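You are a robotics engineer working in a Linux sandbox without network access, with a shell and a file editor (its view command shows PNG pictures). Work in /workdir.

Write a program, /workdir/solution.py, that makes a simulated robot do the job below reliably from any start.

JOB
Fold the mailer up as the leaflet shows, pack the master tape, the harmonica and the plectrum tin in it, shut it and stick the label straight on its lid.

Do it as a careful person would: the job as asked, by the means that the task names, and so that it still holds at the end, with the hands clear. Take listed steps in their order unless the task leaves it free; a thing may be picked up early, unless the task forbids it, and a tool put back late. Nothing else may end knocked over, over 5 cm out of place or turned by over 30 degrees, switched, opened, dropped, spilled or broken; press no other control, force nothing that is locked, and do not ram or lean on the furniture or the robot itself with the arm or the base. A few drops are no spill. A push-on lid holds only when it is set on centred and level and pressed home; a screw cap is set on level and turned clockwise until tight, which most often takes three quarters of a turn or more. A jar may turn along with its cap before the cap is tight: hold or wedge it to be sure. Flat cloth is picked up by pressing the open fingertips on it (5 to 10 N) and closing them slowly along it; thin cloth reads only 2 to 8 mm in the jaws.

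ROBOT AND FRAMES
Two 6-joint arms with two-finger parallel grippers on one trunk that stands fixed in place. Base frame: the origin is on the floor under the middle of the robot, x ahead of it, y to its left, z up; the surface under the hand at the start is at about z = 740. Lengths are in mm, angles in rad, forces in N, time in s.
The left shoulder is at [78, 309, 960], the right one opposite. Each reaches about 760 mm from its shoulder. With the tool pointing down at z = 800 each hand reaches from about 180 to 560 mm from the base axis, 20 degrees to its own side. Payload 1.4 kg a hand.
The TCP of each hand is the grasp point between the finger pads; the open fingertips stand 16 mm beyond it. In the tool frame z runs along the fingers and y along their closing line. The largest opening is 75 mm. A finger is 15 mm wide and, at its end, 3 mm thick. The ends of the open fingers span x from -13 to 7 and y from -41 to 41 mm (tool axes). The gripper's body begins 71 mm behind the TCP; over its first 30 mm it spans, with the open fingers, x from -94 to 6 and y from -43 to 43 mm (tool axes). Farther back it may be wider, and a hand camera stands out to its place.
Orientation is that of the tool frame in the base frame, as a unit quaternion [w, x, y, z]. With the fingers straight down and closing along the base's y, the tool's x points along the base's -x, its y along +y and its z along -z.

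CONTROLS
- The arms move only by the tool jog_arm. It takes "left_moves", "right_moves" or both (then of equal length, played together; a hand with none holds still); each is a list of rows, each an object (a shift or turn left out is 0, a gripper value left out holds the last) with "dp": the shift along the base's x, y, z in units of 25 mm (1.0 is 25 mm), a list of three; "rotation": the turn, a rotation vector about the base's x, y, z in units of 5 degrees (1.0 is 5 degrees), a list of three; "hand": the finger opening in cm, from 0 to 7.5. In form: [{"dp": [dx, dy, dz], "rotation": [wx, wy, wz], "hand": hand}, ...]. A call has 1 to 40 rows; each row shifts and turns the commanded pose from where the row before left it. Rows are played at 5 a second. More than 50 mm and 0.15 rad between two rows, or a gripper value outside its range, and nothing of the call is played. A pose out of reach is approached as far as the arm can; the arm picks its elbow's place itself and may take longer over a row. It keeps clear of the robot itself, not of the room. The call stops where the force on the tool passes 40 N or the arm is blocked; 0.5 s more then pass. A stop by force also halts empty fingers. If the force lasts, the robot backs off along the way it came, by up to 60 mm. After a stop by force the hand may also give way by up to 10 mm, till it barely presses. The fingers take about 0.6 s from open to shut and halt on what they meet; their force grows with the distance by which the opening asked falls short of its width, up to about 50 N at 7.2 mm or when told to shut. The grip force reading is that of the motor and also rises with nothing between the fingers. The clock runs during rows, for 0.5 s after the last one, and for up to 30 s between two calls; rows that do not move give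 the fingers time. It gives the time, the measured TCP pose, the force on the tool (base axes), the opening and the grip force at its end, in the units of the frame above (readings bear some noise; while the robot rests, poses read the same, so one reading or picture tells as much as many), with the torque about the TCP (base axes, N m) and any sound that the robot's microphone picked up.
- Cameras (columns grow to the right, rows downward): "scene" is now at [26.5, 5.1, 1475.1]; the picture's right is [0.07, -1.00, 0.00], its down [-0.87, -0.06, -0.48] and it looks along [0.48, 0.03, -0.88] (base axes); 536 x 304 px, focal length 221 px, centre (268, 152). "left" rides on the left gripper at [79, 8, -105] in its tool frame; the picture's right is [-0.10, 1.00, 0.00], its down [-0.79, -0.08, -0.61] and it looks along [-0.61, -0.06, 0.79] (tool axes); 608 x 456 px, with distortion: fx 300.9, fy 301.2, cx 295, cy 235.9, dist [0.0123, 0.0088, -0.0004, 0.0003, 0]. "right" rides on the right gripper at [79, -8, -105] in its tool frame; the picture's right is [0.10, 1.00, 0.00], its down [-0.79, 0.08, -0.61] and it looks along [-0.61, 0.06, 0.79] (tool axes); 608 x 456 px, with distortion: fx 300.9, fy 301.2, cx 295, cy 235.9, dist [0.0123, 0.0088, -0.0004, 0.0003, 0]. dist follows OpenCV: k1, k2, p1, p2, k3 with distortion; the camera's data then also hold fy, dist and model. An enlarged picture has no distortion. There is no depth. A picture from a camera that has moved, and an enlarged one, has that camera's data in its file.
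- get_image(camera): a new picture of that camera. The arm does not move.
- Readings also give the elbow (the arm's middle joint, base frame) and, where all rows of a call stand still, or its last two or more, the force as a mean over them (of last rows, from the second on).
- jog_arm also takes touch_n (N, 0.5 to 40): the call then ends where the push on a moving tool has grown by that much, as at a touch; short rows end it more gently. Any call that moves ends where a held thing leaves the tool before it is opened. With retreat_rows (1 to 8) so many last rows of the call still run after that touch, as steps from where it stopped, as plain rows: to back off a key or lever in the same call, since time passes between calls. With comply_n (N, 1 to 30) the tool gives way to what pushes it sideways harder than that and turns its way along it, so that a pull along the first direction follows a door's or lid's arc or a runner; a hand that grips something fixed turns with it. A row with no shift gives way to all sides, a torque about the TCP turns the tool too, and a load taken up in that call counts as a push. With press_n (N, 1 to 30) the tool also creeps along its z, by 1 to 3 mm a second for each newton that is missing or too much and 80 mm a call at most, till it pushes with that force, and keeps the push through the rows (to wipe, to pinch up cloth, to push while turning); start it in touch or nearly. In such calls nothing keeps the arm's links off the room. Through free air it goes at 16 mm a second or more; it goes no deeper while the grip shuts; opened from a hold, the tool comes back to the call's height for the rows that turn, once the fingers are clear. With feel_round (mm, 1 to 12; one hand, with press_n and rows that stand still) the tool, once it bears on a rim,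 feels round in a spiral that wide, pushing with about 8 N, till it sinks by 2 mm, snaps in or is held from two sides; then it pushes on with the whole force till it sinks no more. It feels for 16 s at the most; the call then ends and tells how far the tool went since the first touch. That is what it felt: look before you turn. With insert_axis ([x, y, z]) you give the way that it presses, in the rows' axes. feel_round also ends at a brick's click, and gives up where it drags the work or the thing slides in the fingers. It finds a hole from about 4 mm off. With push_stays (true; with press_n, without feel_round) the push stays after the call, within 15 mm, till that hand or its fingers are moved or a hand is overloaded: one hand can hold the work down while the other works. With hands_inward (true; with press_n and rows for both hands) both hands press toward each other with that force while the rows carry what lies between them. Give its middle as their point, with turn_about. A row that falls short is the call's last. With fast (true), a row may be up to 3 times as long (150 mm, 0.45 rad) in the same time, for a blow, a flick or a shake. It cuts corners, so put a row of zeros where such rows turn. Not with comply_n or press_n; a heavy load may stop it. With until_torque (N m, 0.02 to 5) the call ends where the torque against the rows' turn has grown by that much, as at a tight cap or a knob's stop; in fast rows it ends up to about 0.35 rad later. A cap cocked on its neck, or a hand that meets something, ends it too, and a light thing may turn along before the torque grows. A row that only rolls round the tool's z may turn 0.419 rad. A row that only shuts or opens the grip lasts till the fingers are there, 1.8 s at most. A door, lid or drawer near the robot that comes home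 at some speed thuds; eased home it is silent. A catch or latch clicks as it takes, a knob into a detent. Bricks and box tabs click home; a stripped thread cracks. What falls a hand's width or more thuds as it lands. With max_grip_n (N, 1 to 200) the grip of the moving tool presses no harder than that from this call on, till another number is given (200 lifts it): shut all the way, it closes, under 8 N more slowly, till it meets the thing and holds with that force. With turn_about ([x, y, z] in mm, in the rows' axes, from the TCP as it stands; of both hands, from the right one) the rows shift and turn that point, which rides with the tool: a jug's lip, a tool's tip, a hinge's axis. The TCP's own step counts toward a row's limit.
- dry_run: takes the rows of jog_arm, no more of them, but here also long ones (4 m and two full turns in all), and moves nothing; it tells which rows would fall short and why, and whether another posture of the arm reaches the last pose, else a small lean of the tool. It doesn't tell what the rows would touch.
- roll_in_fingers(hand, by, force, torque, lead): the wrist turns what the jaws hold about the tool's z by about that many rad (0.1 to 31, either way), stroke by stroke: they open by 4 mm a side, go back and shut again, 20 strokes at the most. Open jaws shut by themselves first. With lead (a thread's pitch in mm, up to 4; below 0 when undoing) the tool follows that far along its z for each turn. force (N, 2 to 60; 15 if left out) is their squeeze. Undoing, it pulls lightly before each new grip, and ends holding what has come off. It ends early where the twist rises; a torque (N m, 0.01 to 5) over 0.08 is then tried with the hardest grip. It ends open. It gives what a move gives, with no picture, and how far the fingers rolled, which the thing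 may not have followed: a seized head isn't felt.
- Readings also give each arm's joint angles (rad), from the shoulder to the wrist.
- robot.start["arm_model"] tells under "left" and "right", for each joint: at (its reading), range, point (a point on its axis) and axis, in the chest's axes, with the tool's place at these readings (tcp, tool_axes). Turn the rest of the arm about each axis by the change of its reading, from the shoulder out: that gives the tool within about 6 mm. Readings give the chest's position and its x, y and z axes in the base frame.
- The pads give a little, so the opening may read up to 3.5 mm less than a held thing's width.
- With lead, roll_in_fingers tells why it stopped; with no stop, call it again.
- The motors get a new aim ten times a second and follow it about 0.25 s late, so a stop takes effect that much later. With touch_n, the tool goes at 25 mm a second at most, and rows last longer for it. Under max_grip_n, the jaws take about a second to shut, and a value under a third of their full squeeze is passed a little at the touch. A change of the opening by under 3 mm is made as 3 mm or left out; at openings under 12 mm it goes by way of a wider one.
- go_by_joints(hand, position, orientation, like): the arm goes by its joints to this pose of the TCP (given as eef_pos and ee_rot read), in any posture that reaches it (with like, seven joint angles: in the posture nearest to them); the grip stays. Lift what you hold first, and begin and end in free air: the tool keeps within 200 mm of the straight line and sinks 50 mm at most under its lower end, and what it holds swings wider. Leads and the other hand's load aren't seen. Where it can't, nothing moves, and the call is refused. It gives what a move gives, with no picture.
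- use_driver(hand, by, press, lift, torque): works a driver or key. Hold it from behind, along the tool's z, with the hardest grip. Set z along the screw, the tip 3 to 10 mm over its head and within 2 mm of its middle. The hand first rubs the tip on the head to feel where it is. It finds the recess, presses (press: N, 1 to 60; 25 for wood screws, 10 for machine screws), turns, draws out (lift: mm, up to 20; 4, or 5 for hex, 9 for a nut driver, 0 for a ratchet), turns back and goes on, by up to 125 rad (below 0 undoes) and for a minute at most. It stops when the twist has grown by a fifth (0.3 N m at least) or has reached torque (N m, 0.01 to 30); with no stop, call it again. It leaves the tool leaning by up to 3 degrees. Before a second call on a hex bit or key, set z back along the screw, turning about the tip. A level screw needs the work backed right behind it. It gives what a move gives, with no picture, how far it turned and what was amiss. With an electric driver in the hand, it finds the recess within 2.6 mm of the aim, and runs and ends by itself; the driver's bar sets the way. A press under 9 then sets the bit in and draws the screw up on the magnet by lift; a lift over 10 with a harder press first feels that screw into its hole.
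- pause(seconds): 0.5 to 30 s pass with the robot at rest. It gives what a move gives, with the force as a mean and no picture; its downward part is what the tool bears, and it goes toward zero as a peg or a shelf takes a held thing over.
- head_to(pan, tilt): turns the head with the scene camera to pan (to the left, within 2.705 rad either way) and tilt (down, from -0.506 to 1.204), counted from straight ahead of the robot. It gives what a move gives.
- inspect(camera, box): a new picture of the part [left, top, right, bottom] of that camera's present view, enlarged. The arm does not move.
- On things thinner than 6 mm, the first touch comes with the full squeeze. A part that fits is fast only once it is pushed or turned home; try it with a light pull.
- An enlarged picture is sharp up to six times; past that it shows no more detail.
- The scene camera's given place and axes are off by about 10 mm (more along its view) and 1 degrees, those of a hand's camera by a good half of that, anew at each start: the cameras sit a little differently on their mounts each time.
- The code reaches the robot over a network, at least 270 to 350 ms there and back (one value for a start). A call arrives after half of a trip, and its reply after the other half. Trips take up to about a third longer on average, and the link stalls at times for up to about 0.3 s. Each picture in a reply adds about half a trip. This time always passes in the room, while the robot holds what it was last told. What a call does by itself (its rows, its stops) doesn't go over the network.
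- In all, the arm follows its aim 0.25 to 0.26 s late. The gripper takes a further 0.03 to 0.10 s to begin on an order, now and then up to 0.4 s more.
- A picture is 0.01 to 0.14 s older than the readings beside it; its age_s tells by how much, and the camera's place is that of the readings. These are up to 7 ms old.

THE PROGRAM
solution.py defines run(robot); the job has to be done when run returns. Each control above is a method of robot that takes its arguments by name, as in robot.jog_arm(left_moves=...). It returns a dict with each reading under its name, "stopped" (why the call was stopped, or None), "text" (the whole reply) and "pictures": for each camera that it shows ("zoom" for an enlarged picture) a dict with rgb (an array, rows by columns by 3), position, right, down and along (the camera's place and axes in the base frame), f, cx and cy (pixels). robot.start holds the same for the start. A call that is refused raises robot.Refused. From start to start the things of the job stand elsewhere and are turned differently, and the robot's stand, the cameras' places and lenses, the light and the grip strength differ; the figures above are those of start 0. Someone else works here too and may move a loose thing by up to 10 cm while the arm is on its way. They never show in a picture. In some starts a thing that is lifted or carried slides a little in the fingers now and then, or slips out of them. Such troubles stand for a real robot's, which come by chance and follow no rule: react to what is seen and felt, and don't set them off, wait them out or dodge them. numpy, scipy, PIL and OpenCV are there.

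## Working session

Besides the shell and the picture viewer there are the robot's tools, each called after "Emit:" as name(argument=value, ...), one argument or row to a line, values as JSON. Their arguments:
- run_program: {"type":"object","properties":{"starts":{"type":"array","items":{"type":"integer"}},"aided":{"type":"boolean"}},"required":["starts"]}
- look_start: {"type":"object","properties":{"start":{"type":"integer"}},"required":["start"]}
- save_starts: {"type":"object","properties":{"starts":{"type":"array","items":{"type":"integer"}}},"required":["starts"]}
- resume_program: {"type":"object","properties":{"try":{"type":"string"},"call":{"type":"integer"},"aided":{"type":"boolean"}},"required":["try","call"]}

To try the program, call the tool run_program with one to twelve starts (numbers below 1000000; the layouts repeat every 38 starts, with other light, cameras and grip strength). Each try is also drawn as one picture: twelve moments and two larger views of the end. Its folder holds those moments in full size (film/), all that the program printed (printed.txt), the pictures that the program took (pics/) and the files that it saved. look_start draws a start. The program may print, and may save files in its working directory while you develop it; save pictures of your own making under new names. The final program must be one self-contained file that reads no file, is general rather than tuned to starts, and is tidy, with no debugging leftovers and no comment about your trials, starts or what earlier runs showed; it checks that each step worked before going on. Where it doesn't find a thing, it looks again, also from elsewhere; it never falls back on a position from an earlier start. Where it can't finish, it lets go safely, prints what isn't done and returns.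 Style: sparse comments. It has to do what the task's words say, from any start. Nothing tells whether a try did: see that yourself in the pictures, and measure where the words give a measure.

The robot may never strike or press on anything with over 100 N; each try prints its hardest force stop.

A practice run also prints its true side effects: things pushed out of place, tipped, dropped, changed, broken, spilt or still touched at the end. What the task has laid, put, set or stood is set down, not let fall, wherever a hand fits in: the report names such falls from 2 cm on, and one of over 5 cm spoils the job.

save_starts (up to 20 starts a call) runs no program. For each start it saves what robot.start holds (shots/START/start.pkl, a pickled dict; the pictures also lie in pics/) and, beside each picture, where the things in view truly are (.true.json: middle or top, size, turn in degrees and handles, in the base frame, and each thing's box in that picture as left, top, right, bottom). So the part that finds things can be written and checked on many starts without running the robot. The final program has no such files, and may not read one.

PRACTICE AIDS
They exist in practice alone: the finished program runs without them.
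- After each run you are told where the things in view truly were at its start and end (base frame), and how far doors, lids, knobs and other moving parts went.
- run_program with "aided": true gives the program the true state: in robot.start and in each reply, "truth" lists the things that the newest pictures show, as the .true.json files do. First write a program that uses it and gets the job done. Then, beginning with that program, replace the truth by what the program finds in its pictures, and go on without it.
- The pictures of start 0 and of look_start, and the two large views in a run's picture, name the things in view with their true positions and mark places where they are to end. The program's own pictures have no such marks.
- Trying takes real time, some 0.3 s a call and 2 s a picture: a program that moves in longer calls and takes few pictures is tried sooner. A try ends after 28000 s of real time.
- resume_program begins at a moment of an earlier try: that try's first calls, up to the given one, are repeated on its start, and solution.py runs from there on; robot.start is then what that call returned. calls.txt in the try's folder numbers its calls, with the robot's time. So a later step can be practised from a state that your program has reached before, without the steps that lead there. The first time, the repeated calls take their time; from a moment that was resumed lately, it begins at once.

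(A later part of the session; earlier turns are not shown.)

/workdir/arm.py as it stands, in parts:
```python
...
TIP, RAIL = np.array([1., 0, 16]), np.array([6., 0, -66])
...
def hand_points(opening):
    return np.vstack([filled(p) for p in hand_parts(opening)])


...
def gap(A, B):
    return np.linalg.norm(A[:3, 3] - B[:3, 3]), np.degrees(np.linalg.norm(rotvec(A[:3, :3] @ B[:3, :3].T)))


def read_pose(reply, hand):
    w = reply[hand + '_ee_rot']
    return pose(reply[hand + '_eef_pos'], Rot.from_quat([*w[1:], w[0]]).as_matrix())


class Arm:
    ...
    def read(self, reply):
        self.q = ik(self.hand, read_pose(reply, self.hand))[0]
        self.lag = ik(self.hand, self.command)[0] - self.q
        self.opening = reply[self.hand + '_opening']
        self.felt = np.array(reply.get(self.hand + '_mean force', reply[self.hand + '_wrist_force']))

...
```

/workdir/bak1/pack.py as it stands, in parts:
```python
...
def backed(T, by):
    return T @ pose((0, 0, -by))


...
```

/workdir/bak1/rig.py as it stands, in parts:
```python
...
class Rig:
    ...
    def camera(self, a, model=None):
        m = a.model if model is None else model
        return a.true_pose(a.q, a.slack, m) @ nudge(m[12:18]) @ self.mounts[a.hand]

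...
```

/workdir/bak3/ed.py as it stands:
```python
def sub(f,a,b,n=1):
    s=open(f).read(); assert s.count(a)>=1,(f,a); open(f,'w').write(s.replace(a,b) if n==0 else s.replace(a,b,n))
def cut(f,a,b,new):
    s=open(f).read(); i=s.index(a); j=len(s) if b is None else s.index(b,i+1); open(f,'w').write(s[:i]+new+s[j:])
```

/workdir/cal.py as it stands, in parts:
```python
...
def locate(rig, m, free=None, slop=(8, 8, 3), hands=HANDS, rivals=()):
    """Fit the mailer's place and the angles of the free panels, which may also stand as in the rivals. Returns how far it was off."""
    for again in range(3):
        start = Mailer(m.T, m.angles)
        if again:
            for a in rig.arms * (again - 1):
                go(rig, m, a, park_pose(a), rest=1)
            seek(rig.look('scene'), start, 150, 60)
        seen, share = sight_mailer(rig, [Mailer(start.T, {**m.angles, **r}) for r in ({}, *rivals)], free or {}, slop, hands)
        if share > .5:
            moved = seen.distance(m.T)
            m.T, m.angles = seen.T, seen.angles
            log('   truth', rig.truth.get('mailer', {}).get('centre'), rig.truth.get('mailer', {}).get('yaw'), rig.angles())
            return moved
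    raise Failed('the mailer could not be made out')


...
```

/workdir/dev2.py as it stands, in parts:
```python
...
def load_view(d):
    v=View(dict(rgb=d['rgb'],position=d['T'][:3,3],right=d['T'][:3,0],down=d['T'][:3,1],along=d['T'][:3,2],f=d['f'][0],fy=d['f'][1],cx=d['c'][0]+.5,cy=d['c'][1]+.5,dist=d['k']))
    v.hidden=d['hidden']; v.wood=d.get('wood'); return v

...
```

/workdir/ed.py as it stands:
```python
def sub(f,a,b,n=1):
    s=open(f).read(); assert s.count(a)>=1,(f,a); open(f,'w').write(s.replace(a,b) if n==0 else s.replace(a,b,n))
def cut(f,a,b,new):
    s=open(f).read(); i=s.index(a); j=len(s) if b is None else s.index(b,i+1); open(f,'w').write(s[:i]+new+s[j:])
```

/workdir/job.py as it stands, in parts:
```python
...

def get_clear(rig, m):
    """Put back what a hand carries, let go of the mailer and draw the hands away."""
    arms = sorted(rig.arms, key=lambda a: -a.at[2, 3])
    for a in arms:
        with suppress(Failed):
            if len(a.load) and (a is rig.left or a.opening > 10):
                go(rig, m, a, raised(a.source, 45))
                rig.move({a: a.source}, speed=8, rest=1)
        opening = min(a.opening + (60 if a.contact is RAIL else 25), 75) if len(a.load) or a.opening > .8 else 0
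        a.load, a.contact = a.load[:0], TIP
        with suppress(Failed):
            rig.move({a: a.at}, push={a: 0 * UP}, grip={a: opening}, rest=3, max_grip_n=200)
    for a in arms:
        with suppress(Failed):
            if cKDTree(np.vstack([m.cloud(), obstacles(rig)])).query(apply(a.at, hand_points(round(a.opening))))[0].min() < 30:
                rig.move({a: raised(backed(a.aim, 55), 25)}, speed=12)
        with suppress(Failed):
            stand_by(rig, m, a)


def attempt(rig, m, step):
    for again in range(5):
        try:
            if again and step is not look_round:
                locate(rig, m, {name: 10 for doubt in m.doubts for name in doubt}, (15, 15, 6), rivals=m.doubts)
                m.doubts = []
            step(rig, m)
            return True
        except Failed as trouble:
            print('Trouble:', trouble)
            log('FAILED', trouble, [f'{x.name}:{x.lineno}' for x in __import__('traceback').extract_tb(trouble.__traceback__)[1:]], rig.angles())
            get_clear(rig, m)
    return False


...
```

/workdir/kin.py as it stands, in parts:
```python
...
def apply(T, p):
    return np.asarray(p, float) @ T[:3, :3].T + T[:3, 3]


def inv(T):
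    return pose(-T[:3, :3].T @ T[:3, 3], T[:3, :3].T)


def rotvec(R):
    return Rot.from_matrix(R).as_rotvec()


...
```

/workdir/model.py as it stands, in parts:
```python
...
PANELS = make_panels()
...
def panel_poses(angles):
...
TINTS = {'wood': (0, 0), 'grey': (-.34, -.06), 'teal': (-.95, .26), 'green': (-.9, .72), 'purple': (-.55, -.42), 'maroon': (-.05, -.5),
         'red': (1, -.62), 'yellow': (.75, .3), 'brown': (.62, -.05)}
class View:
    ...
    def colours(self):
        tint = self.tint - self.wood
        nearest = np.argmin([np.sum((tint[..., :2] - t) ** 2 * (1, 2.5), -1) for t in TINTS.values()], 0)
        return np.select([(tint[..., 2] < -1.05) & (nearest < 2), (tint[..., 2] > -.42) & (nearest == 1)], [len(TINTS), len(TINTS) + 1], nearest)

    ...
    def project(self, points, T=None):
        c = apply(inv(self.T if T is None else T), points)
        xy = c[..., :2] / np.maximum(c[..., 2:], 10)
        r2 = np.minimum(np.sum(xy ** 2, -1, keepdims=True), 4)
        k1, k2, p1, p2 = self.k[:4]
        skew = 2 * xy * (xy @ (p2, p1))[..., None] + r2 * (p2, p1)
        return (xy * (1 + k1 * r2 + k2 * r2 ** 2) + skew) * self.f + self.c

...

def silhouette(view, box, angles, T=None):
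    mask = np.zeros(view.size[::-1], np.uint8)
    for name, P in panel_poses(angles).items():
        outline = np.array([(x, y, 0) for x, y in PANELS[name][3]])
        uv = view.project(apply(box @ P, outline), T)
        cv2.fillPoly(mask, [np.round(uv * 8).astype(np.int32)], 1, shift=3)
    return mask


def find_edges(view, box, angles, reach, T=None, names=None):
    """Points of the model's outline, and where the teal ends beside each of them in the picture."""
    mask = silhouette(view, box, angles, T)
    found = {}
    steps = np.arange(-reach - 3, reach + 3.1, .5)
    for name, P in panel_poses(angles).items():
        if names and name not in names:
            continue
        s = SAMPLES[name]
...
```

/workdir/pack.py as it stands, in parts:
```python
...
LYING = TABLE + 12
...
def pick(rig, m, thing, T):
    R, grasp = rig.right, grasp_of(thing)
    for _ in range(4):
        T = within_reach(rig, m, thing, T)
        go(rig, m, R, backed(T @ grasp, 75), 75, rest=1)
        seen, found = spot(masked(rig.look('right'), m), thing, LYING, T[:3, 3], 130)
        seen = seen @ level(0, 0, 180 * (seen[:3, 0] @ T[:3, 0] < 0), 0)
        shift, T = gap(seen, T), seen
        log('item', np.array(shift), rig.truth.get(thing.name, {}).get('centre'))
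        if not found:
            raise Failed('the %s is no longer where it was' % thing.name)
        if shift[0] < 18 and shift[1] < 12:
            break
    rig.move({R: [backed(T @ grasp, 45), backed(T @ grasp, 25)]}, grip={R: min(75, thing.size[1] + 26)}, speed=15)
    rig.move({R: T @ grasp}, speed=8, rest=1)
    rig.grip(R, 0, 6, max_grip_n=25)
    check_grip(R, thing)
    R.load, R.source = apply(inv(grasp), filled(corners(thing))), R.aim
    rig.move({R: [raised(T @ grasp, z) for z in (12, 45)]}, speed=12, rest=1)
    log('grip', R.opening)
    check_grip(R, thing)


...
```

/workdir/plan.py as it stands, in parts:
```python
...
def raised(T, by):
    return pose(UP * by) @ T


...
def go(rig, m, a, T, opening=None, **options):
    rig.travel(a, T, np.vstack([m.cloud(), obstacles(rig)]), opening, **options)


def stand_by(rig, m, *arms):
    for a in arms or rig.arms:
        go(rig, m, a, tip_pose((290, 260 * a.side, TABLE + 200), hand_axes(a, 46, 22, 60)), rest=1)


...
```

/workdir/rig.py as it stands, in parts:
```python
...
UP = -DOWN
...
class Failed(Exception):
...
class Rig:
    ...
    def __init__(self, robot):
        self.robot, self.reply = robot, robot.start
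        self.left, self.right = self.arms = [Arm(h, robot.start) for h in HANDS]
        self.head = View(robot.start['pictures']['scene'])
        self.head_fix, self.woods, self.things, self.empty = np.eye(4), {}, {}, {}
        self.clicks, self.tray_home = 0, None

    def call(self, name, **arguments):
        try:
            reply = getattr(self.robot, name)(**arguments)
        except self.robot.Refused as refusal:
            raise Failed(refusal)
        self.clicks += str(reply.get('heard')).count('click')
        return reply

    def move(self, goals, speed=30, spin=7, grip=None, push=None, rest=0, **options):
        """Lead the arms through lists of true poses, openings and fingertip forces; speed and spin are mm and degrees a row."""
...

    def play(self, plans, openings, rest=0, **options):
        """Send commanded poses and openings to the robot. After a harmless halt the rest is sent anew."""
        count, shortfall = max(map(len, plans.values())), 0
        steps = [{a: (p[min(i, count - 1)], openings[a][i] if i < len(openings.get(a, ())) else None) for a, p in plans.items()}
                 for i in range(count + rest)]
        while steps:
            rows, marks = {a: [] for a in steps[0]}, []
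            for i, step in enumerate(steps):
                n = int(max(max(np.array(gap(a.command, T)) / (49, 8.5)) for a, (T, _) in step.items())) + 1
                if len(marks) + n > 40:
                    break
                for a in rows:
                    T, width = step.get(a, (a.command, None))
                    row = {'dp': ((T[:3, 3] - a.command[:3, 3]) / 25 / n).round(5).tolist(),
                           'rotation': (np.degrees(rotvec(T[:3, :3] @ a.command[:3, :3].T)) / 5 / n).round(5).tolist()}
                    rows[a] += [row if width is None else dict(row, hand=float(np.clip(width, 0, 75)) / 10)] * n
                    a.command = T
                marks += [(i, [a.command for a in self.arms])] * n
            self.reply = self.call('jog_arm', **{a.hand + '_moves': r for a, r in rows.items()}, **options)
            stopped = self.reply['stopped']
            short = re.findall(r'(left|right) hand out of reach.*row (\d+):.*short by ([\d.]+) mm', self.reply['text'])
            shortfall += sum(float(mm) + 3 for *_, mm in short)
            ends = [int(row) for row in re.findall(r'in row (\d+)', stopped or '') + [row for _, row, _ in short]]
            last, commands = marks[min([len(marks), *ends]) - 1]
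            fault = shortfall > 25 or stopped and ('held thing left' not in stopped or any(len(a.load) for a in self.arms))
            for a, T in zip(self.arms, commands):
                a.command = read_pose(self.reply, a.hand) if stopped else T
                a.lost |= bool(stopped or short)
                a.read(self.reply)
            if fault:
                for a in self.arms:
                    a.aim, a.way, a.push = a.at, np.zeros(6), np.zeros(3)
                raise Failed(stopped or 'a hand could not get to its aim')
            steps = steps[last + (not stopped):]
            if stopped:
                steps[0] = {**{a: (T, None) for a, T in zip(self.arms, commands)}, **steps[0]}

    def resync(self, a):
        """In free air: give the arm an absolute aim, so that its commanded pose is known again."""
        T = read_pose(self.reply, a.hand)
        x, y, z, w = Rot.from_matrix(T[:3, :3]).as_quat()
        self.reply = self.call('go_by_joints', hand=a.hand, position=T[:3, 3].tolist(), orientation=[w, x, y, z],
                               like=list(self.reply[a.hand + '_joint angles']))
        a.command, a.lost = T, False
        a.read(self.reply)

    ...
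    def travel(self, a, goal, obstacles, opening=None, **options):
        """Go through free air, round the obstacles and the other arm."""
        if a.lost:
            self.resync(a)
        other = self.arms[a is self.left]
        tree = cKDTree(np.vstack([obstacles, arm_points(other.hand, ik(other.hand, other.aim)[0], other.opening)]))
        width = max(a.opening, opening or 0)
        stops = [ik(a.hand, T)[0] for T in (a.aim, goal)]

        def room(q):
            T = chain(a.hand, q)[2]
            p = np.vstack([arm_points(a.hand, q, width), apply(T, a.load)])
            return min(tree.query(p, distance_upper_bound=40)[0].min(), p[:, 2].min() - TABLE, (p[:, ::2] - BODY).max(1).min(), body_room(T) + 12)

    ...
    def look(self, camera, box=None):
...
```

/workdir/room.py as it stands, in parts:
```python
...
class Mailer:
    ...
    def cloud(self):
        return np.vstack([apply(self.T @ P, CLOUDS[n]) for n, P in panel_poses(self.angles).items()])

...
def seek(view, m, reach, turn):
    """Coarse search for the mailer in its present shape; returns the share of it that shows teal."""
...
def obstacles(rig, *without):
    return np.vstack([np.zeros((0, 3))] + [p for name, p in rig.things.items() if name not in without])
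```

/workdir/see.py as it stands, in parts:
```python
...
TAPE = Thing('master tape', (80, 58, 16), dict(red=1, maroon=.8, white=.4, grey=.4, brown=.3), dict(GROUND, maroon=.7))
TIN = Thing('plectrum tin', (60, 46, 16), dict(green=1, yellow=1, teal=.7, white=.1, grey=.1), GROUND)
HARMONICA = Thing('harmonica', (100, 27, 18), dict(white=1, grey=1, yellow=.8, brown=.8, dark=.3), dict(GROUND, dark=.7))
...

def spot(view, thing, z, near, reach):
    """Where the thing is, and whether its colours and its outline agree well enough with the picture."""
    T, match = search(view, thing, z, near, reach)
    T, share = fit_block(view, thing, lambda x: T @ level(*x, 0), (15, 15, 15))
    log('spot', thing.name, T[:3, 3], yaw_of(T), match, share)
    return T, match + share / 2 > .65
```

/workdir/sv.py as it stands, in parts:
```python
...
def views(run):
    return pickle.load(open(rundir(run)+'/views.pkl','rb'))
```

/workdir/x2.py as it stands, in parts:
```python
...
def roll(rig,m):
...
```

```bash
cd /workdir && cat w5.py b1.py b2.py rr.py
```

```text
import pickle,sys
from dev2 import *
from PIL import Image
from see import *
ims=[]
for s in (38,49,36,22):
    V=pickle.load(open(f'runs/080_start{s}/views.pkl','rb'))
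    hs=[v for v in V if v['cam']=='right']
    d=hs[-1]
    for d in hs[::-1]:
        if apply(d['arms'][1][0],TIP)[2]<850: break
    v=load_view(d); print(s,d['n'],v.wood,v.T[:3,3],v.rgb.mean((0,1)))
    im=v.rgb.copy(); im[v.hidden>0]=im[v.hidden>0]//2+np.array([0,0,90],np.uint8)
    ims.append(cv2.resize(im,(608,456)))
Image.fromarray(np.vstack([np.hstack(ims[:2]),np.hstack(ims[2:])])).save('view/a.png')
"""collect views of items: hand views at the tray, head zooms of the tray, head zooms of the box"""
from sv import *
out=[]
for d in sorted(glob.glob('runs/07[4-9]_*')+glob.glob('runs/08*')):
    try: V=pickle.load(open(d+'/views.pkl','rb'))
    except Exception: continue
    for i,v in enumerate(V):
        t=v['truth']
        if 'master tape' not in t or 'mailer left wall top' not in t or t['mailer left wall top'].get('now',0)<70: continue
        if v['cam']=='right' and v['arms'][1][1]>70 and v['arms'][1][0][2,3]<860: out.append(('hand',d[5:],i,v))
print(len(out)); pickle.dump(out,open('/tmp/items.pkl','wb'))
from PIL import Image
from mont import montage
montage([Image.fromarray(o[3]['rgb']) for o in out[::2]][:30],6,300,'view/a.png',[f'{2*k} {o[1]} {o[2]}' for k,o in enumerate(out[::2])])
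from sv import *
import see
out=pickle.load(open('/tmp/items.pkl','rb'))
for kind,run,i,d in out:
    v=load_view(d); t=d['truth']; H=d['arms'][1][0]; aim=apply(H,(0,0,90)); o=[]
    for th in (TAPE,HARMONICA,TIN):
        c=np.array(t[th.name]['centre']); T,match,share=spot(v,th,752,aim,130)
        near=np.linalg.norm(c[:2]-aim[:2])
        o.append(f"{th.name[:4]}{'*' if near<40 else ' '} d{near:3.0f} m{match:.2f} s{share:.2f} e{np.linalg.norm(T[:2,3]-c[:2]):3.0f} y{wrap(yaw_of(T)-t[th.name]['yaw'],90):3.0f}")
    print(run[1:],i,' | '.join(o))
import sys,pickle,glob
from dev2 import *
d=rundir(sys.argv[1]); rec=pickle.load(open(d+'/rec.pkl','rb')); a,b=int(sys.argv[2]),int(sys.argv[3]); hs=sys.argv[4] if len(sys.argv)>4 else 'lr'
for r in rec:
    if a<=r['n']<=b:
        print(r['n'],round(r['t']),*[f"| {h} tip{apply(x['at'],TIP).round().astype(int)} e{(apply(x['at'],TIP)-apply(x['aim'],TIP)).round().astype(int)} lag{np.degrees(x['lag']).round(1)} F{x['felt'].round().astype(int)} p{x['push'].round().astype(int)}" for h,x in zip('lr',r['arms']) if h in hs])
```

```bash
cd /workdir && for s in 14 4; do python3 rr.py 080_start$s 197 201 l; python3 rr.py 080_start$s 199 201 r; done; for s in 50 59 63 68 66 9 38; do grep -n 'rolled\|squeezed' runs/080_start$s/log.txt | head -2 | cut -c1-60; done; grep -n '^20[0-2]\b' runs/080_start14/calls.txt | cut -c1-400
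```

```text
197 489 | l tip[319 182 784] e[-6  4 -3] lag[0.  3.  2.  5.5 5.8 0.2] F[ 0  0 14] p[  0   0 -16]
198 490 | l tip[319 181 784] e[-6  4 -3] lag[-0.1  3.   2.   5.5  5.6  0.2] F[ 0  0 13] p[  0   0 -16]
199 494 | l tip[319 182 784] e[-7  4 -3] lag[-0.   3.1  2.   5.3  5.8  0.3] F[ 0 -1 13] p[  0   0 -16]
200 500 | l tip[319 182 784] e[-7  4 -3] lag[-0.1  3.1  1.9  5.4  5.7  0.2] F[ 0 -1 14] p[  0   0 -16]
201 502 | l tip[322 181 786] e[0 0 0] lag[0. 0. 0. 0. 0. 0.] F[ 0 -1 15] p[0 0 0]
199 494 | r tip[383  72 863] e[-3  2  0] lag[ 0.4 -1.4 -1.4  1.   0.6  0.7] F[ 0  0 -2] p[0 1 0]
200 500 | r tip[385  80 771] e[0 3 8] lag[ 0.1  1.8 -0.2 -0.2  0.3 -0.6] F[-3 -4  3] p[0 0 0]
201 502 | r tip[386  78 771] e[0 0 0] lag[0. 0. 0. 0. 0. 0.] F[-2 -4  2] p[0 0 0]
197 491 | l tip[368 152 784] e[-4  3 -4] lag[-0.3  3.2  2.4  2.4  6.5 -0.7] F[ 0  1 14] p[  0   0 -16]
198 493 | l tip[368 152 784] e[-4  3 -4] lag[-0.3  3.2  2.4  2.4  6.5 -0.7] F[ 0  1 13] p[  0   0 -16]
199 497 | l tip[368 152 784] e[-4  3 -4] lag[-0.3  3.2  2.4  2.4  6.5 -0.7] F[-1 -1 14] p[  0   0 -16]
200 504 | l tip[368 152 783] e[-3  3 -4] lag[-0.3  3.2  2.4  2.4  6.5 -0.7] F[ 0  0 15] p[  0   0 -16]
201 505 | l tip[370 151 785] e[0 0 0] lag[0. 0. 0. 0. 0. 0.] F[-1  1 16] p[0 0 0]
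199 497 | r tip[413  36 866] e[1 3 3] lag[ 0.6 -1.5 -0.4  0.5  0.9  0.8] F[ 0 -1 -2] p[0 1 0]
200 504 | r tip[416  42 773] e[ 4  3 10] lag[ 0.4  1.8  0.3 -0.5  0.5 -0.6] F[-4 -6  3] p[0 0 0]
201 505 | r tip[416  40 773] e[0 0 0] lag[0. 0. 0. 0. 0. 0.] F[-3 -5  4] p[0 0 0]
136:rolled 11.2 @434,54,1,-92 back=82.0 front=89.1 fearL=-1.
137:squeezed 8.4 @434,54,1,-92 back=82.1 front=89.1 fearL=-1
146:rolled 9.2 @426,29,1,-95 back=82.0 front=88.8 fearL=-0.4
147:squeezed 8.4 @426,29,1,-95 back=82.0 front=88.8 fearL=-0
151:rolled 12.5 @410,-6,0,-92 back=83.8 front=88.5 fearL=-0.
152:squeezed 8.4 @410,-6,0,-92 back=83.8 front=88.2 fearL=-0
165:rolled 16.1 @423,5,0,-90 back=82.9 front=88.7 fearL=-0.4
166:squeezed 8.6 @423,5,0,-91 back=82.8 front=88.3 fearL=-0.
162:rolled 10.6 @441,120,0,-92 back=81.8 front=88.2 fearL=-0
163:squeezed 8.4 @441,120,0,-92 back=81.9 front=88.2 fearL=-
149:rolled 12.2 @418,-6,1,-92 back=82.5 front=88.8 fearL=-0.
150:squeezed 8.5 @418,-6,0,-92 back=82.5 front=88.7 fearL=-0
148:rolled 12.0 @431,-11,0,-93 back=82.8 front=88.9 fearL=-0
149:squeezed 8.6 @431,-11,0,-93 back=82.7 front=88.9 fearL=-
200:200 500.4 s jog_arm
201:201 501.7 s jog_arm
202:202 503.6 s jog_arm
```

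```bash
cd /workdir && cp -r bak4 /tmp/bak4_copy 2>/dev/null; mkdir -p bak5 && cp kin.py model.py arm.py rig.py geo.py see.py room.py plan.py cal.py task.py lid.py pack.py label.py job.py bak5/ && python3 w5.py && cat sv.py && grep -n 'spot plectrum\|item' runs/080_start49/log.txt | cut -c1-200 | tail -12
```

```text
38 385 [0.3 0.1 4.8] [ 484.  -223.3  858.9] [69.8 60.2 57.9]
49 344 [0.4 0.  4.9] [ 522.2 -276.3  864.1] [75.8 61.9 60.2]
36 384 [0.4 0.1 5. ] [ 507.3 -162.3  859.3] [87.5 74.9 69.2]
22 346 [0.4 0.1 4.8] [ 538.5 -195.3  866.3] [69.8 57.5 50.9]
"""sv.py RUN n1 n2 ...: draw model on stored views (indices), pose from truth or given"""
import sys,glob,pickle
from dev2 import *
from room import *
def draw(v,m,col=(255,255,0)):
    img=v.rgb.copy(); img[v.hidden>0]=img[v.hidden>0]*.7
    for p in m.outlines(): cv2.polylines(img,[(v.project(p)*8).round().astype('i4')],True,col,1,cv2.LINE_AA,3)
    return img
def views(run):
    return pickle.load(open(rundir(run)+'/views.pkl','rb'))
248:spot plectrum tin [ 525.6 -450.6  752. ] 84.72 0.88 0.87
252:spot plectrum tin [ 525.6 -456.9  752. ] 86.6 0.15 0.88
253:item [6.4 1.9] [523.0, -463.0, 752.0]
264:spot plectrum tin [ 525.6 -450.5  752. ] 86.07 0.88 0.93
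268:spot plectrum tin [ 525.2 -457.1  752. ] 86.48 0.18 0.7
269:item [6.6 0.4] [523.0, -463.0, 752.0]
280:spot plectrum tin [ 525.5 -450.4  752. ] 84.95 0.87 0.9
284:spot plectrum tin [ 525.4 -456.6  752. ] 86.84 0.17 0.83
285:item [6.2 1.9] [523.0, -463.0, 752.0]
296:spot plectrum tin [ 525.5 -450.5  752. ] 85.18 0.88 0.85
300:spot plectrum tin [ 524.9 -456.7  752. ] 86.7 0.18 0.9
301:item [6.2 1.5] [523.0, -463.0, 752.0]
```

View /workdir/view/a.png

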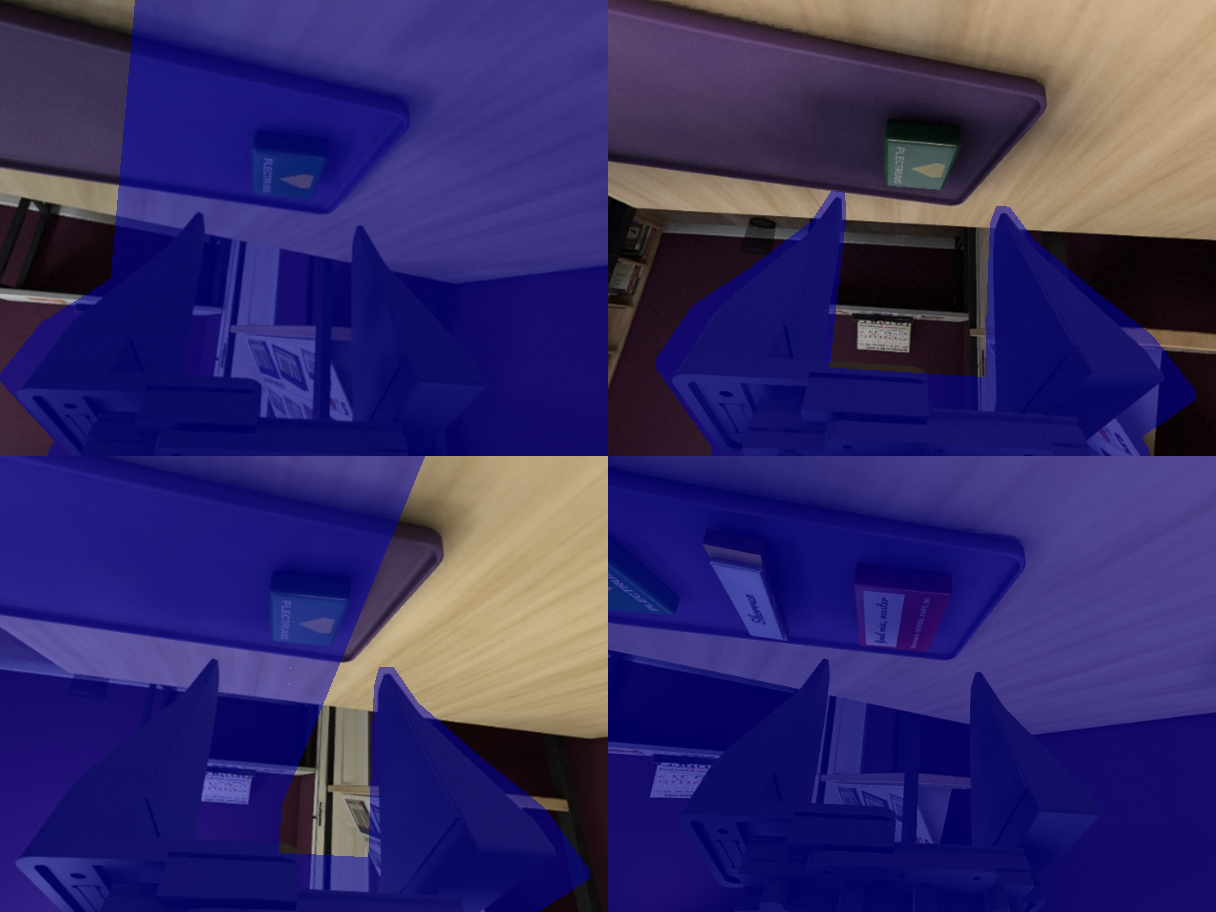

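```bash
cd /workdir && python3 - <<'E'
from ed import *
cut('model.py','def silhouette(','def find_edges(','''def in_front(outline, camera):
    """The part of a polygon that lies in front of a camera."""
    depth, out = apply(inv(camera), outline)[:, 2] - 15, []
    for p, q, a, b in zip(outline, np.roll(outline, -1, 0), depth, np.roll(depth, -1)):
        out += [p] * int(a > 0) + ([p + (q - p) * a / (a - b)] if a * b < 0 else [])
    return np.array(out)


def silhouette(view, box, angles, T=None):
    mask = np.zeros(view.size[::-1], np.uint8)
    for name, P in panel_poses(angles).items():
        outline = in_front(apply(box @ P, [(x, y, 0) for x, y in PANELS[name][3]]), view.T if T is None else T)
        if len(outline):
            cv2.fillPoly(mask, [np.round(view.project(outline, T) * 8).astype(np.int32)], 1, shift=3)
    return mask


''')
E
python3 - <<'E'
import pickle
from dev2 import *
from see import *
V=pickle.load(open('runs/080_start49/views.pkl','rb'))
hs=[v for v in V if v['cam']=='right']
for d in hs[::-1]:
    if apply(d['arms'][1][0],TIP)[2]<850: break
v=load_view(d)
t=v.tint-v.wood
np.set_printoptions(precision=2)
for (x,y) in ((300,150),(335,150),(330,175),(295,175),(315,130),(318,165),(250,130),(200,80)):
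    print((x,y),v.rgb[y,x],t[y,x],list(TINTS)[v.colours[y,x]] if v.colours[y,x]<len(TINTS) else v.colours[y,x])
E
```

```text
(300, 150) [71 89 87] [-0.58  0.07 -0.42] 10
(335, 150) [65 84 83] [-0.6   0.08 -0.46] grey
(330, 175) [129 122 100] [-0.16  0.03 -0.08] wood
(295, 175) [76 95 93] [-0.57  0.07 -0.32] 10
(315, 130) [ 4 13 10] [-0.88  0.36 -2.19] teal
(318, 165) [112 114  99] [-0.27  0.04 -0.17] 10
(250, 130) [43 32 59] [-0.66 -0.43 -0.97] purple
(200, 80) [71 54 87] [-0.58 -0.39 -0.58] purple
```

```bash
cd /workdir && python3 - <<'E'
from ed import *
sub('see.py',"teal=.7, white=.1, grey=.1)","teal=.7, white=.35, grey=.35)")
sub('see.py','''def spot(view, thing, z, near, reach):
    """Where the thing is, and whether its colours and its outline agree well enough with the picture."""''','''def spot(view, thing, z, near, reach, expected=False):
    """Where the thing is, and whether its colours and its outline agree well enough with the picture."""''')
sub('see.py',"    return T, match + share / 2 > .65","    return T, match + share / 2 > (.45 if expected and np.linalg.norm(T[:2, 3] - near[:2]) < 15 else .65)")
sub('pack.py',"thing, LYING, T[:3, 3], 130)","thing, LYING, T[:3, 3], 130, expected=True)")

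cut('rig.py','    def play(self','    def resync(','''    def play(self, plans, openings, rest=0, **options):
        """Send commanded poses and openings to the robot. After a harmless halt the rest is sent anew."""
        count, shortfall, jolts = max(map(len, plans.values())), 0, 0
        still = [a for a in self.arms if all(gap(a.command, T)[0] < 1 for T in plans.get(a, ()))]
        steps = [{a: (p[min(i, count - 1)], openings[a][i] if i < len(openings.get(a, ())) else None) for a, p in plans.items()}
                 for i in range(count + rest)]
        widths = {}
        while steps:
            rows, marks = {a: [] for a in steps[0]}, []
            for i, step in enumerate(steps):
                n = int(max(max(np.array(gap(a.command, T)) / (49, 8.5)) for a, (T, _) in step.items())) + 1
                if len(marks) + n > 40:
                    break
                for a in rows:
                    T, width = step.get(a, (a.command, None))
                    row = {'dp': ((T[:3, 3] - a.command[:3, 3]) / 25 / n).round(5).tolist(),
                           'rotation': (np.degrees(rotvec(T[:3, :3] @ a.command[:3, :3].T)) / 5 / n).round(5).tolist()}
                    rows[a] += [row if width is None else dict(row, hand=float(np.clip(width, 0, 75)) / 10)] * n
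                    a.command = T
                marks += [(i, [a.command for a in self.arms])] * n
            self.reply = self.call('jog_arm', **{a.hand + '_moves': r for a, r in rows.items()}, **options)
            stopped = self.reply['stopped'] or ''
            short = re.findall(r'(left|right) hand out of reach.*row (\\d+):.*short by ([\\d.]+) mm', self.reply['text'])
            shortfall += sum(float(mm) + 3 for *_, mm in short)
            ends = [int(row) for row in re.findall(r'in row (\\d+)', stopped) + [row for _, row, _ in short]]
            last, commands = marks[min([len(marks), *ends]) - 1]
            for a, T in zip(self.arms, commands):
                a.command = read_pose(self.reply, a.hand) if stopped else T
                a.lost |= bool(stopped or short)
                a.read(self.reply)
            jolt = 'force' in stopped and any(a.hand + ' hand' in stopped and np.linalg.norm(a.felt) < 28 for a in still)
            jolts += jolt
            harmless = not stopped or jolt or 'held thing left' in stopped and not any(len(a.load) for a in self.arms)
            if not harmless or shortfall > 25 or jolts > 2:
                for a in self.arms:
                    a.aim, a.way, a.push = a.at, np.zeros(6), np.zeros(3)
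                raise Failed(stopped or 'a hand could not get to its aim')
            widths.update({a: width for step in steps[:last + 1] for a, (_, width) in step.items() if width is not None})
            steps = steps[last + (not stopped):]
            if stopped:
                steps[0] = {a: (steps[0].get(a, (T,))[0], widths.get(a)) for a, T in zip(self.arms, commands)}

''')
sub('rig.py',"        self.clicks, self.tray_home = 0, None\n","        self.clicks, self.tray_home, self.working = 0, None, self.right\n")
sub('rig.py',"        other = self.arms[a is self.left]\n","        self.working, other = a, self.arms[a is self.left]\n")
cut('job.py','def get_clear(','def attempt(','''def get_clear(rig, m):
    """Put back what a hand carries and draw the hands away, the one that holds the mailer last."""
    for a in (rig.working, rig.arms[rig.working is rig.left]):
        with suppress(Failed):
            if len(a.load) and (a is rig.left or a.opening > 10):
                go(rig, m, a, raised(a.source, 45))
                rig.move({a: a.source}, speed=8, rest=1)
        on_wall = a.contact is RAIL or m.doubts and a is rig.working
        opening = min(a.opening + (60 if on_wall else 25), 75) if len(a.load) or a.opening > .8 else 0
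        a.load, a.contact = a.load[:0], TIP
        with suppress(Failed):
            rig.move({a: a.at}, push={a: 0 * UP}, grip={a: opening}, rest=3, max_grip_n=200)
        with suppress(Failed):
            if cKDTree(np.vstack([m.cloud(), obstacles(rig)])).query(apply(a.at, hand_points(round(a.opening))))[0].min() < 30:
                rig.move({a: raised(backed(a.aim, 55), 25)}, speed=12)
    for a in rig.arms:
        with suppress(Failed):
            stand_by(rig, m, a)


''')
sub('job.py',"for again in range(5):\n        try:","for again in range(7):\n        try:")
sub('cal.py',"            seek(rig.look('scene'), start, 150, 60)","            seek(rig.look('scene'), start, 150 * again, 60 * again ** 1.5)")
E
grep -n "m.doubts" *.py | grep -v '^dev\|^bak'
```

```text
job.py:251:        on_wall = a.contact is RAIL or m.doubts and a is rig.working
job.py:268:                locate(rig, m, {name: 10 for doubt in m.doubts for name in doubt}, (15, 15, 6), rivals=m.doubts)
job.py:269:                m.doubts = []
task.py:245:            m.doubts = []
task.py:252:    m.doubts = [side_wall(a, *angles) for angles in ((0, 0, 0), (40, 0, 0), (48, 0, 75), (52, 35, 70), (90, 90, 90))]
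```

```bash
cd /workdir && python3 - <<'E'
from ed import *
sub('cal.py',"start, 150 * again, 60 * again ** 1.5)","start, *((150, 60), (300, 180))[again - 1])")
E
timeout 100 python3 -c "import devrun; print('ok')"; cat solution.py
```

```text
ok
import sys; sys.path.insert(0,'/workdir')
from devrun import *
def run(robot):
    main(robot)
```

Emit:
run_program(
  starts=[77,81,82,83,84,86,89,91,92,93,95,96],
  aided=true,
)

```text
start 77: the program ran to its end; ended at 1009 s after 494 calls; force stops 0; side effects: none; picture: runs/081_start77/film.png
truly, at the start (base frame, mm): mailer middle [523.0, 64.0, 741.0], turned 143.0 degrees; master tape middle [421.0, -339.0, 752.0], turned -113.0 degrees; mailer inside top [521.0, 61.0, 743.0], turned 143.0 degrees; harmonica middle [507.0, -381.0, 753.0], turned -120.0 degrees; plectrum tin middle [585.0, -420.0, 752.0], turned -110.0 degrees; label middle [532.0, 345.0, 815.0], turned -90.0 degrees; mailer right inner wall middle [366.0, 182.0, 741.0], turned to 0.0 degrees (shut 90.0, open 0.0); label feeder middle [570.0, 345.0, 777.0], turned -90.0 degrees; mailer right wall top middle [397.0, 159.0, 741.0], turned to 0.0 degrees (shut 90.0, open 0.0); mailer right front ear middle [493.0, 200.0, 741.0], turned to -0.0 degrees (shut 90.0, open 0.0); purple post tray middle [500.0, -378.0, 746.0], turned -116.0 degrees; mailer right outer wall middle [428.0, 136.0, 741.0], turned to -0.0 degrees (shut 90.0, open 0.0); mailer right back ear middle [384.0, 55.0, 741.0], turned to 0.0 degrees (shut 90.0, open 0.0); mailer tuck flap middle [361.0, -151.0, 741.0], turned to -0.0 degrees (shut 90.0, open 0.0)
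truly, at the end (base frame, mm): mailer middle [415.0, -59.0, 741.0], turned -94.0 degrees; master tape middle [415.0, -61.0, 751.0], turned 176.0 degrees; mailer inside top [419.0, -59.0, 743.0], turned -94.0 degrees; harmonica middle [417.0, -64.0, 768.0], turned -93.0 degrees; plectrum tin middle [414.0, -61.0, 785.0], turned 177.0 degrees; label middle [532.0, 345.0, 815.0], turned -90.0 degrees; mailer right lid wing middle [466.0, -161.0, 867.0], turned to 0.0 degrees (shut 90.0, open 0.0); mailer right wall top middle [409.0, -139.0, 813.0], turned to 79.2 degrees (shut 90.0, open 0.0); mailer right outer wall middle [409.0, -142.0, 777.0], turned to 89.7 degrees (shut 90.0, open 0.0); mailer right inner wall middle [409.0, -135.0, 779.0], turned to 100.1 degrees (shut 90.0, open 0.0); mailer left wall top middle [420.0, 22.0, 813.0], turned to 82.6 degrees (shut 90.0, open 0.0); mailer left lid wing middle [479.0, 36.0, 867.0], turned to 0.0 degrees (shut 90.0, open 0.0); mailer tuck flap middle [475.0, -63.0, 954.0], turned to -0.9 degrees (shut 90.0, open 0.0); purple post tray middle [480.0, -375.0, 746.0], turned -116.0 degrees; mailer left front ear middle [388.0, 24.0, 776.0], turned to 89.5 degrees (shut 90.0, open 0.0); mailer front wall middle [358.0, -55.0, 777.0], turned to 89.3 degrees (shut 90.0, open 0.0)
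truly, parts that move: mailer right inner wall turns from 90 (shut) to 0 (open) degrees: 0 at the start, 0 to 111.5 on the way, 100.1 at the end; mailer right wall top turns from 90 (shut) to 0 (open) degrees: 0 at the start, 0 to 80.2 on the way, 79.2 at the end; mailer right front ear turns from 90 (shut) to 0 (open) degrees: -0 at the start, -6.7 to 163.1 on the way, 89.5 at the end; mailer right outer wall turns from 90 (shut) to 0 (open) degrees: -0 at the start, -0 to 90.2 on the way, 89.7 at the end; mailer right back ear turns from 90 (shut) to 0 (open) degrees: 0 at the start, -13.3 to 157.9 on the way, 89.5 at the end; mailer tuck flap turns from 90 (shut) to 0 (open) degrees: -0 at the start, -1.3 to 3.9 on the way, -0.9 at the end; mailer back wall turns from 90 (shut) to 0 (open) degrees: -0 at the start, -0 to 141.5 on the way, 89.3 at the end; mailer right lid wing turns from 90 (shut) to 0 (open) degrees: 0 at the start, 0 to 0.1 on the way, 0 at the end
Trouble: the plectrum tin does not show in the mailer
Trouble: the plectrum tin was not found
Trouble: the plectrum tin was not found
Trouble: the plectrum tin was not found
Trouble: the plectrum tin was not found
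Trouble: the plectrum tin was not found
Trouble: the plectrum tin was not found

start 81: the program ran to its end; ended at 733 s after 343 calls; force stops 0; side effects: post box is still touched; post box left side is still touched; picture: runs/081_start81/film.png
truly, at the start (base frame, mm): mailer middle [508.0, -2.0, 741.0], turned 41.0 degrees; master tape middle [488.0, -476.0, 752.0], turned -19.0 degrees; mailer inside top [506.0, 1.0, 743.0], turned 41.0 degrees; harmonica middle [525.0, -388.0, 753.0], turned -26.0 degrees; plectrum tin middle [558.0, -307.0, 752.0], turned -16.0 degrees; label middle [524.0, 390.0, 815.0], turned -116.0 degrees; mailer left lid wing middle [315.0, 71.0, 741.0], turned to 0.0 degrees (shut 90.0, open 0.0); mailer left back ear middle [369.0, -2.0, 741.0], turned to 0.0 degrees (shut 90.0, open 0.0); mailer left inner wall middle [360.0, -130.0, 741.0], turned to 0.0 degrees (shut 90.0, open 0.0); mailer lid middle [389.0, 136.0, 741.0], turned to -0.0 degrees (shut 90.0, open 0.0); mailer left wall top middle [389.0, -105.0, 741.0], turned to 0.0 degrees (shut 90.0, open 0.0); mailer tuck flap middle [332.0, 202.0, 741.0], turned to -0.0 degrees (shut 90.0, open 0.0); mailer back wall middle [448.0, 68.0, 741.0], turned to -0.0 degrees (shut 90.0, open 0.0); mailer left outer wall middle [418.0, -80.0, 741.0], turned to -0.0 degrees (shut 90.0, open 0.0); mailer left front ear middle [488.0, -140.0, 741.0], turned to -0.0 degrees (shut 90.0, open 0.0); mailer right lid wing middle [464.0, 200.0, 741.0], turned to 0.0 degrees (shut 90.0, open 0.0)
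truly, at the end (base frame, mm): master tape middle [488.0, -476.0, 752.0], turned -19.0 degrees; harmonica middle [525.0, -388.0, 753.0], turned -26.0 degrees; plectrum tin middle [558.0, -307.0, 752.0], turned -16.0 degrees; label middle [524.0, 390.0, 815.0], turned -116.0 degrees; mailer left front ear middle [189.0, -237.0, 824.0], turned to -8.6 degrees (shut 90.0, open 0.0); mailer front wall middle [191.0, -342.0, 821.0], turned to 89.7 degrees (shut 90.0, open 0.0); mailer left lid wing middle [330.0, -244.0, 770.0], turned to -0.1 degrees (shut 90.0, open 0.0); mailer tuck flap middle [405.0, -343.0, 813.0], turned to -0.8 degrees (shut 90.0, open 0.0); mailer lid middle [329.0, -342.0, 770.0], turned to -0.9 degrees (shut 90.0, open 0.0); mailer right wall top middle [252.0, -422.0, 792.0], turned to 77.7 degrees (shut 90.0, open 0.0); mailer left outer wall middle [192.0, -223.0, 755.0], turned to -0.3 degrees (shut 90.0, open 0.0); mailer left back ear middle [250.0, -237.0, 725.0], turned to 1.2 degrees (shut 90.0, open 0.0); mailer left wall top middle [192.0, -184.0, 755.0], turned to -0.9 degrees (shut 90.0, open 0.0); mailer right inner wall middle [223.0, -418.0, 774.0], turned to 101.6 degrees (shut 90.0, open 0.0); mailer back wall middle [251.0, -342.0, 725.0], turned to 89.2 degrees (shut 90.0, open 0.0); mailer right outer wall middle [221.0, -425.0, 773.0], turned to 89.7 degrees (shut 90.0, open 0.0)
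truly, parts that move: mailer left lid wing turns from 90 (shut) to 0 (open) degrees: 0 at the start, -0.1 to 0.3 on the way, -0.1 at the end; mailer left back ear turns from 90 (shut) to 0 (open) degrees: 0 at the start, -12.9 to 1.4 on the way, 1.2 at the end; mailer left inner wall turns from 90 (shut) to 0 (open) degrees: 0 at the start, 0 to 0.2 on the way, 0.1 at the end; mailer lid turns from 90 (shut) to 0 (open) degrees: -0 at the start, -8 to 12.3 on the way, -0.9 at the end; mailer left wall top turns from 90 (shut) to 0 (open) degrees: 0 at the start, -1 to 0 on the way, -0.9 at the end; mailer tuck flap turns from 90 (shut) to 0 (open) degrees: -0 at the start, -1.2 to 4 on the way, -0.8 at the end; mailer back wall turns from 90 (shut) to 0 (open) degrees: -0 at the start, -0 to 141.3 on the way, 89.2 at the end; mailer left outer wall turns from 90 (shut) to 0 (open) degrees: -0 at the start, -0.3 to 0.2 on the way, -0.3 at the end
Trouble: the mailer could not be made out
Trouble: the mailer could not be made out
Trouble: the mailer could not be made out
Trouble: the mailer could not be made out
Trouble: the mailer could not be made out
Trouble: the mailer could not be made out
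Trouble: the mailer could not be made out

start 82: the program ran to its end; ended at 1031 s after 513 calls; force stops 0; side effects: none; picture: runs/081_start82/film.png
truly, at the start (base frame, mm): mailer middle [339.0, -64.0, 741.0], turned -92.0 degrees; master tape middle [446.0, -345.0, 752.0], turned 130.0 degrees; mailer inside top [343.0, -64.0, 743.0], turned -92.0 degrees; harmonica middle [370.0, -403.0, 753.0], turned 123.0 degrees; plectrum tin middle [300.0, -455.0, 752.0], turned 133.0 degrees; label middle [417.0, 378.0, 815.0], turned -96.0 degrees; mailer left front ear middle [252.0, 44.0, 741.0], turned to -0.0 degrees (shut 90.0, open 0.0); mailer left outer wall middle [343.0, 55.0, 741.0], turned to -0.0 degrees (shut 90.0, open 0.0); mailer left wall top middle [344.0, 94.0, 741.0], turned to 0.0 degrees (shut 90.0, open 0.0); mailer left inner wall middle [345.0, 132.0, 741.0], turned to 0.0 degrees (shut 90.0, open 0.0); mailer front wall middle [247.0, -61.0, 741.0], turned to 0.0 degrees (shut 90.0, open 0.0); mailer right inner wall middle [332.0, -260.0, 741.0], turned to 0.0 degrees (shut 90.0, open 0.0); purple post tray middle [376.0, -398.0, 746.0], turned 127.0 degrees; mailer right wall top middle [334.0, -222.0, 741.0], turned to 0.0 degrees (shut 90.0, open 0.0); mailer left back ear middle [433.0, 38.0, 741.0], turned to 0.0 degrees (shut 90.0, open 0.0); mailer right outer wall middle [335.0, -183.0, 741.0], turned to -0.0 degrees (shut 90.0, open 0.0)
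truly, at the end (base frame, mm): mailer middle [406.0, -28.0, 741.0], turned -92.0 degrees; master tape middle [412.0, -25.0, 751.0], turned 178.0 degrees; mailer inside top [410.0, -28.0, 743.0], turned -92.0 degrees; harmonica middle [411.0, -24.0, 768.0], turned -92.0 degrees; plectrum tin middle [409.0, -26.0, 785.0], turned 178.0 degrees; label middle [417.0, 378.0, 815.0], turned -96.0 degrees; mailer right lid wing middle [461.0, -128.0, 867.0], turned to 0.1 degrees (shut 90.0, open 0.0); mailer right wall top middle [403.0, -108.0, 813.0], turned to 80.2 degrees (shut 90.0, open 0.0); mailer right outer wall middle [403.0, -111.0, 777.0], turned to 89.7 degrees (shut 90.0, open 0.0); mailer right inner wall middle [403.0, -104.0, 779.0], turned to 99.1 degrees (shut 90.0, open 0.0); label feeder middle [455.0, 375.0, 777.0], turned -96.0 degrees; purple post tray middle [411.0, -399.0, 746.0], turned 126.0 degrees; mailer left wall top middle [409.0, 52.0, 813.0], turned to 81.4 degrees (shut 90.0, open 0.0); mailer left lid wing middle [468.0, 68.0, 867.0], turned to 0.2 degrees (shut 90.0, open 0.0); mailer left front ear middle [377.0, 53.0, 776.0], turned to 89.5 degrees (shut 90.0, open 0.0); mailer tuck flap middle [466.0, -30.0, 954.0], turned to -1.0 degrees (shut 90.0, open 0.0)
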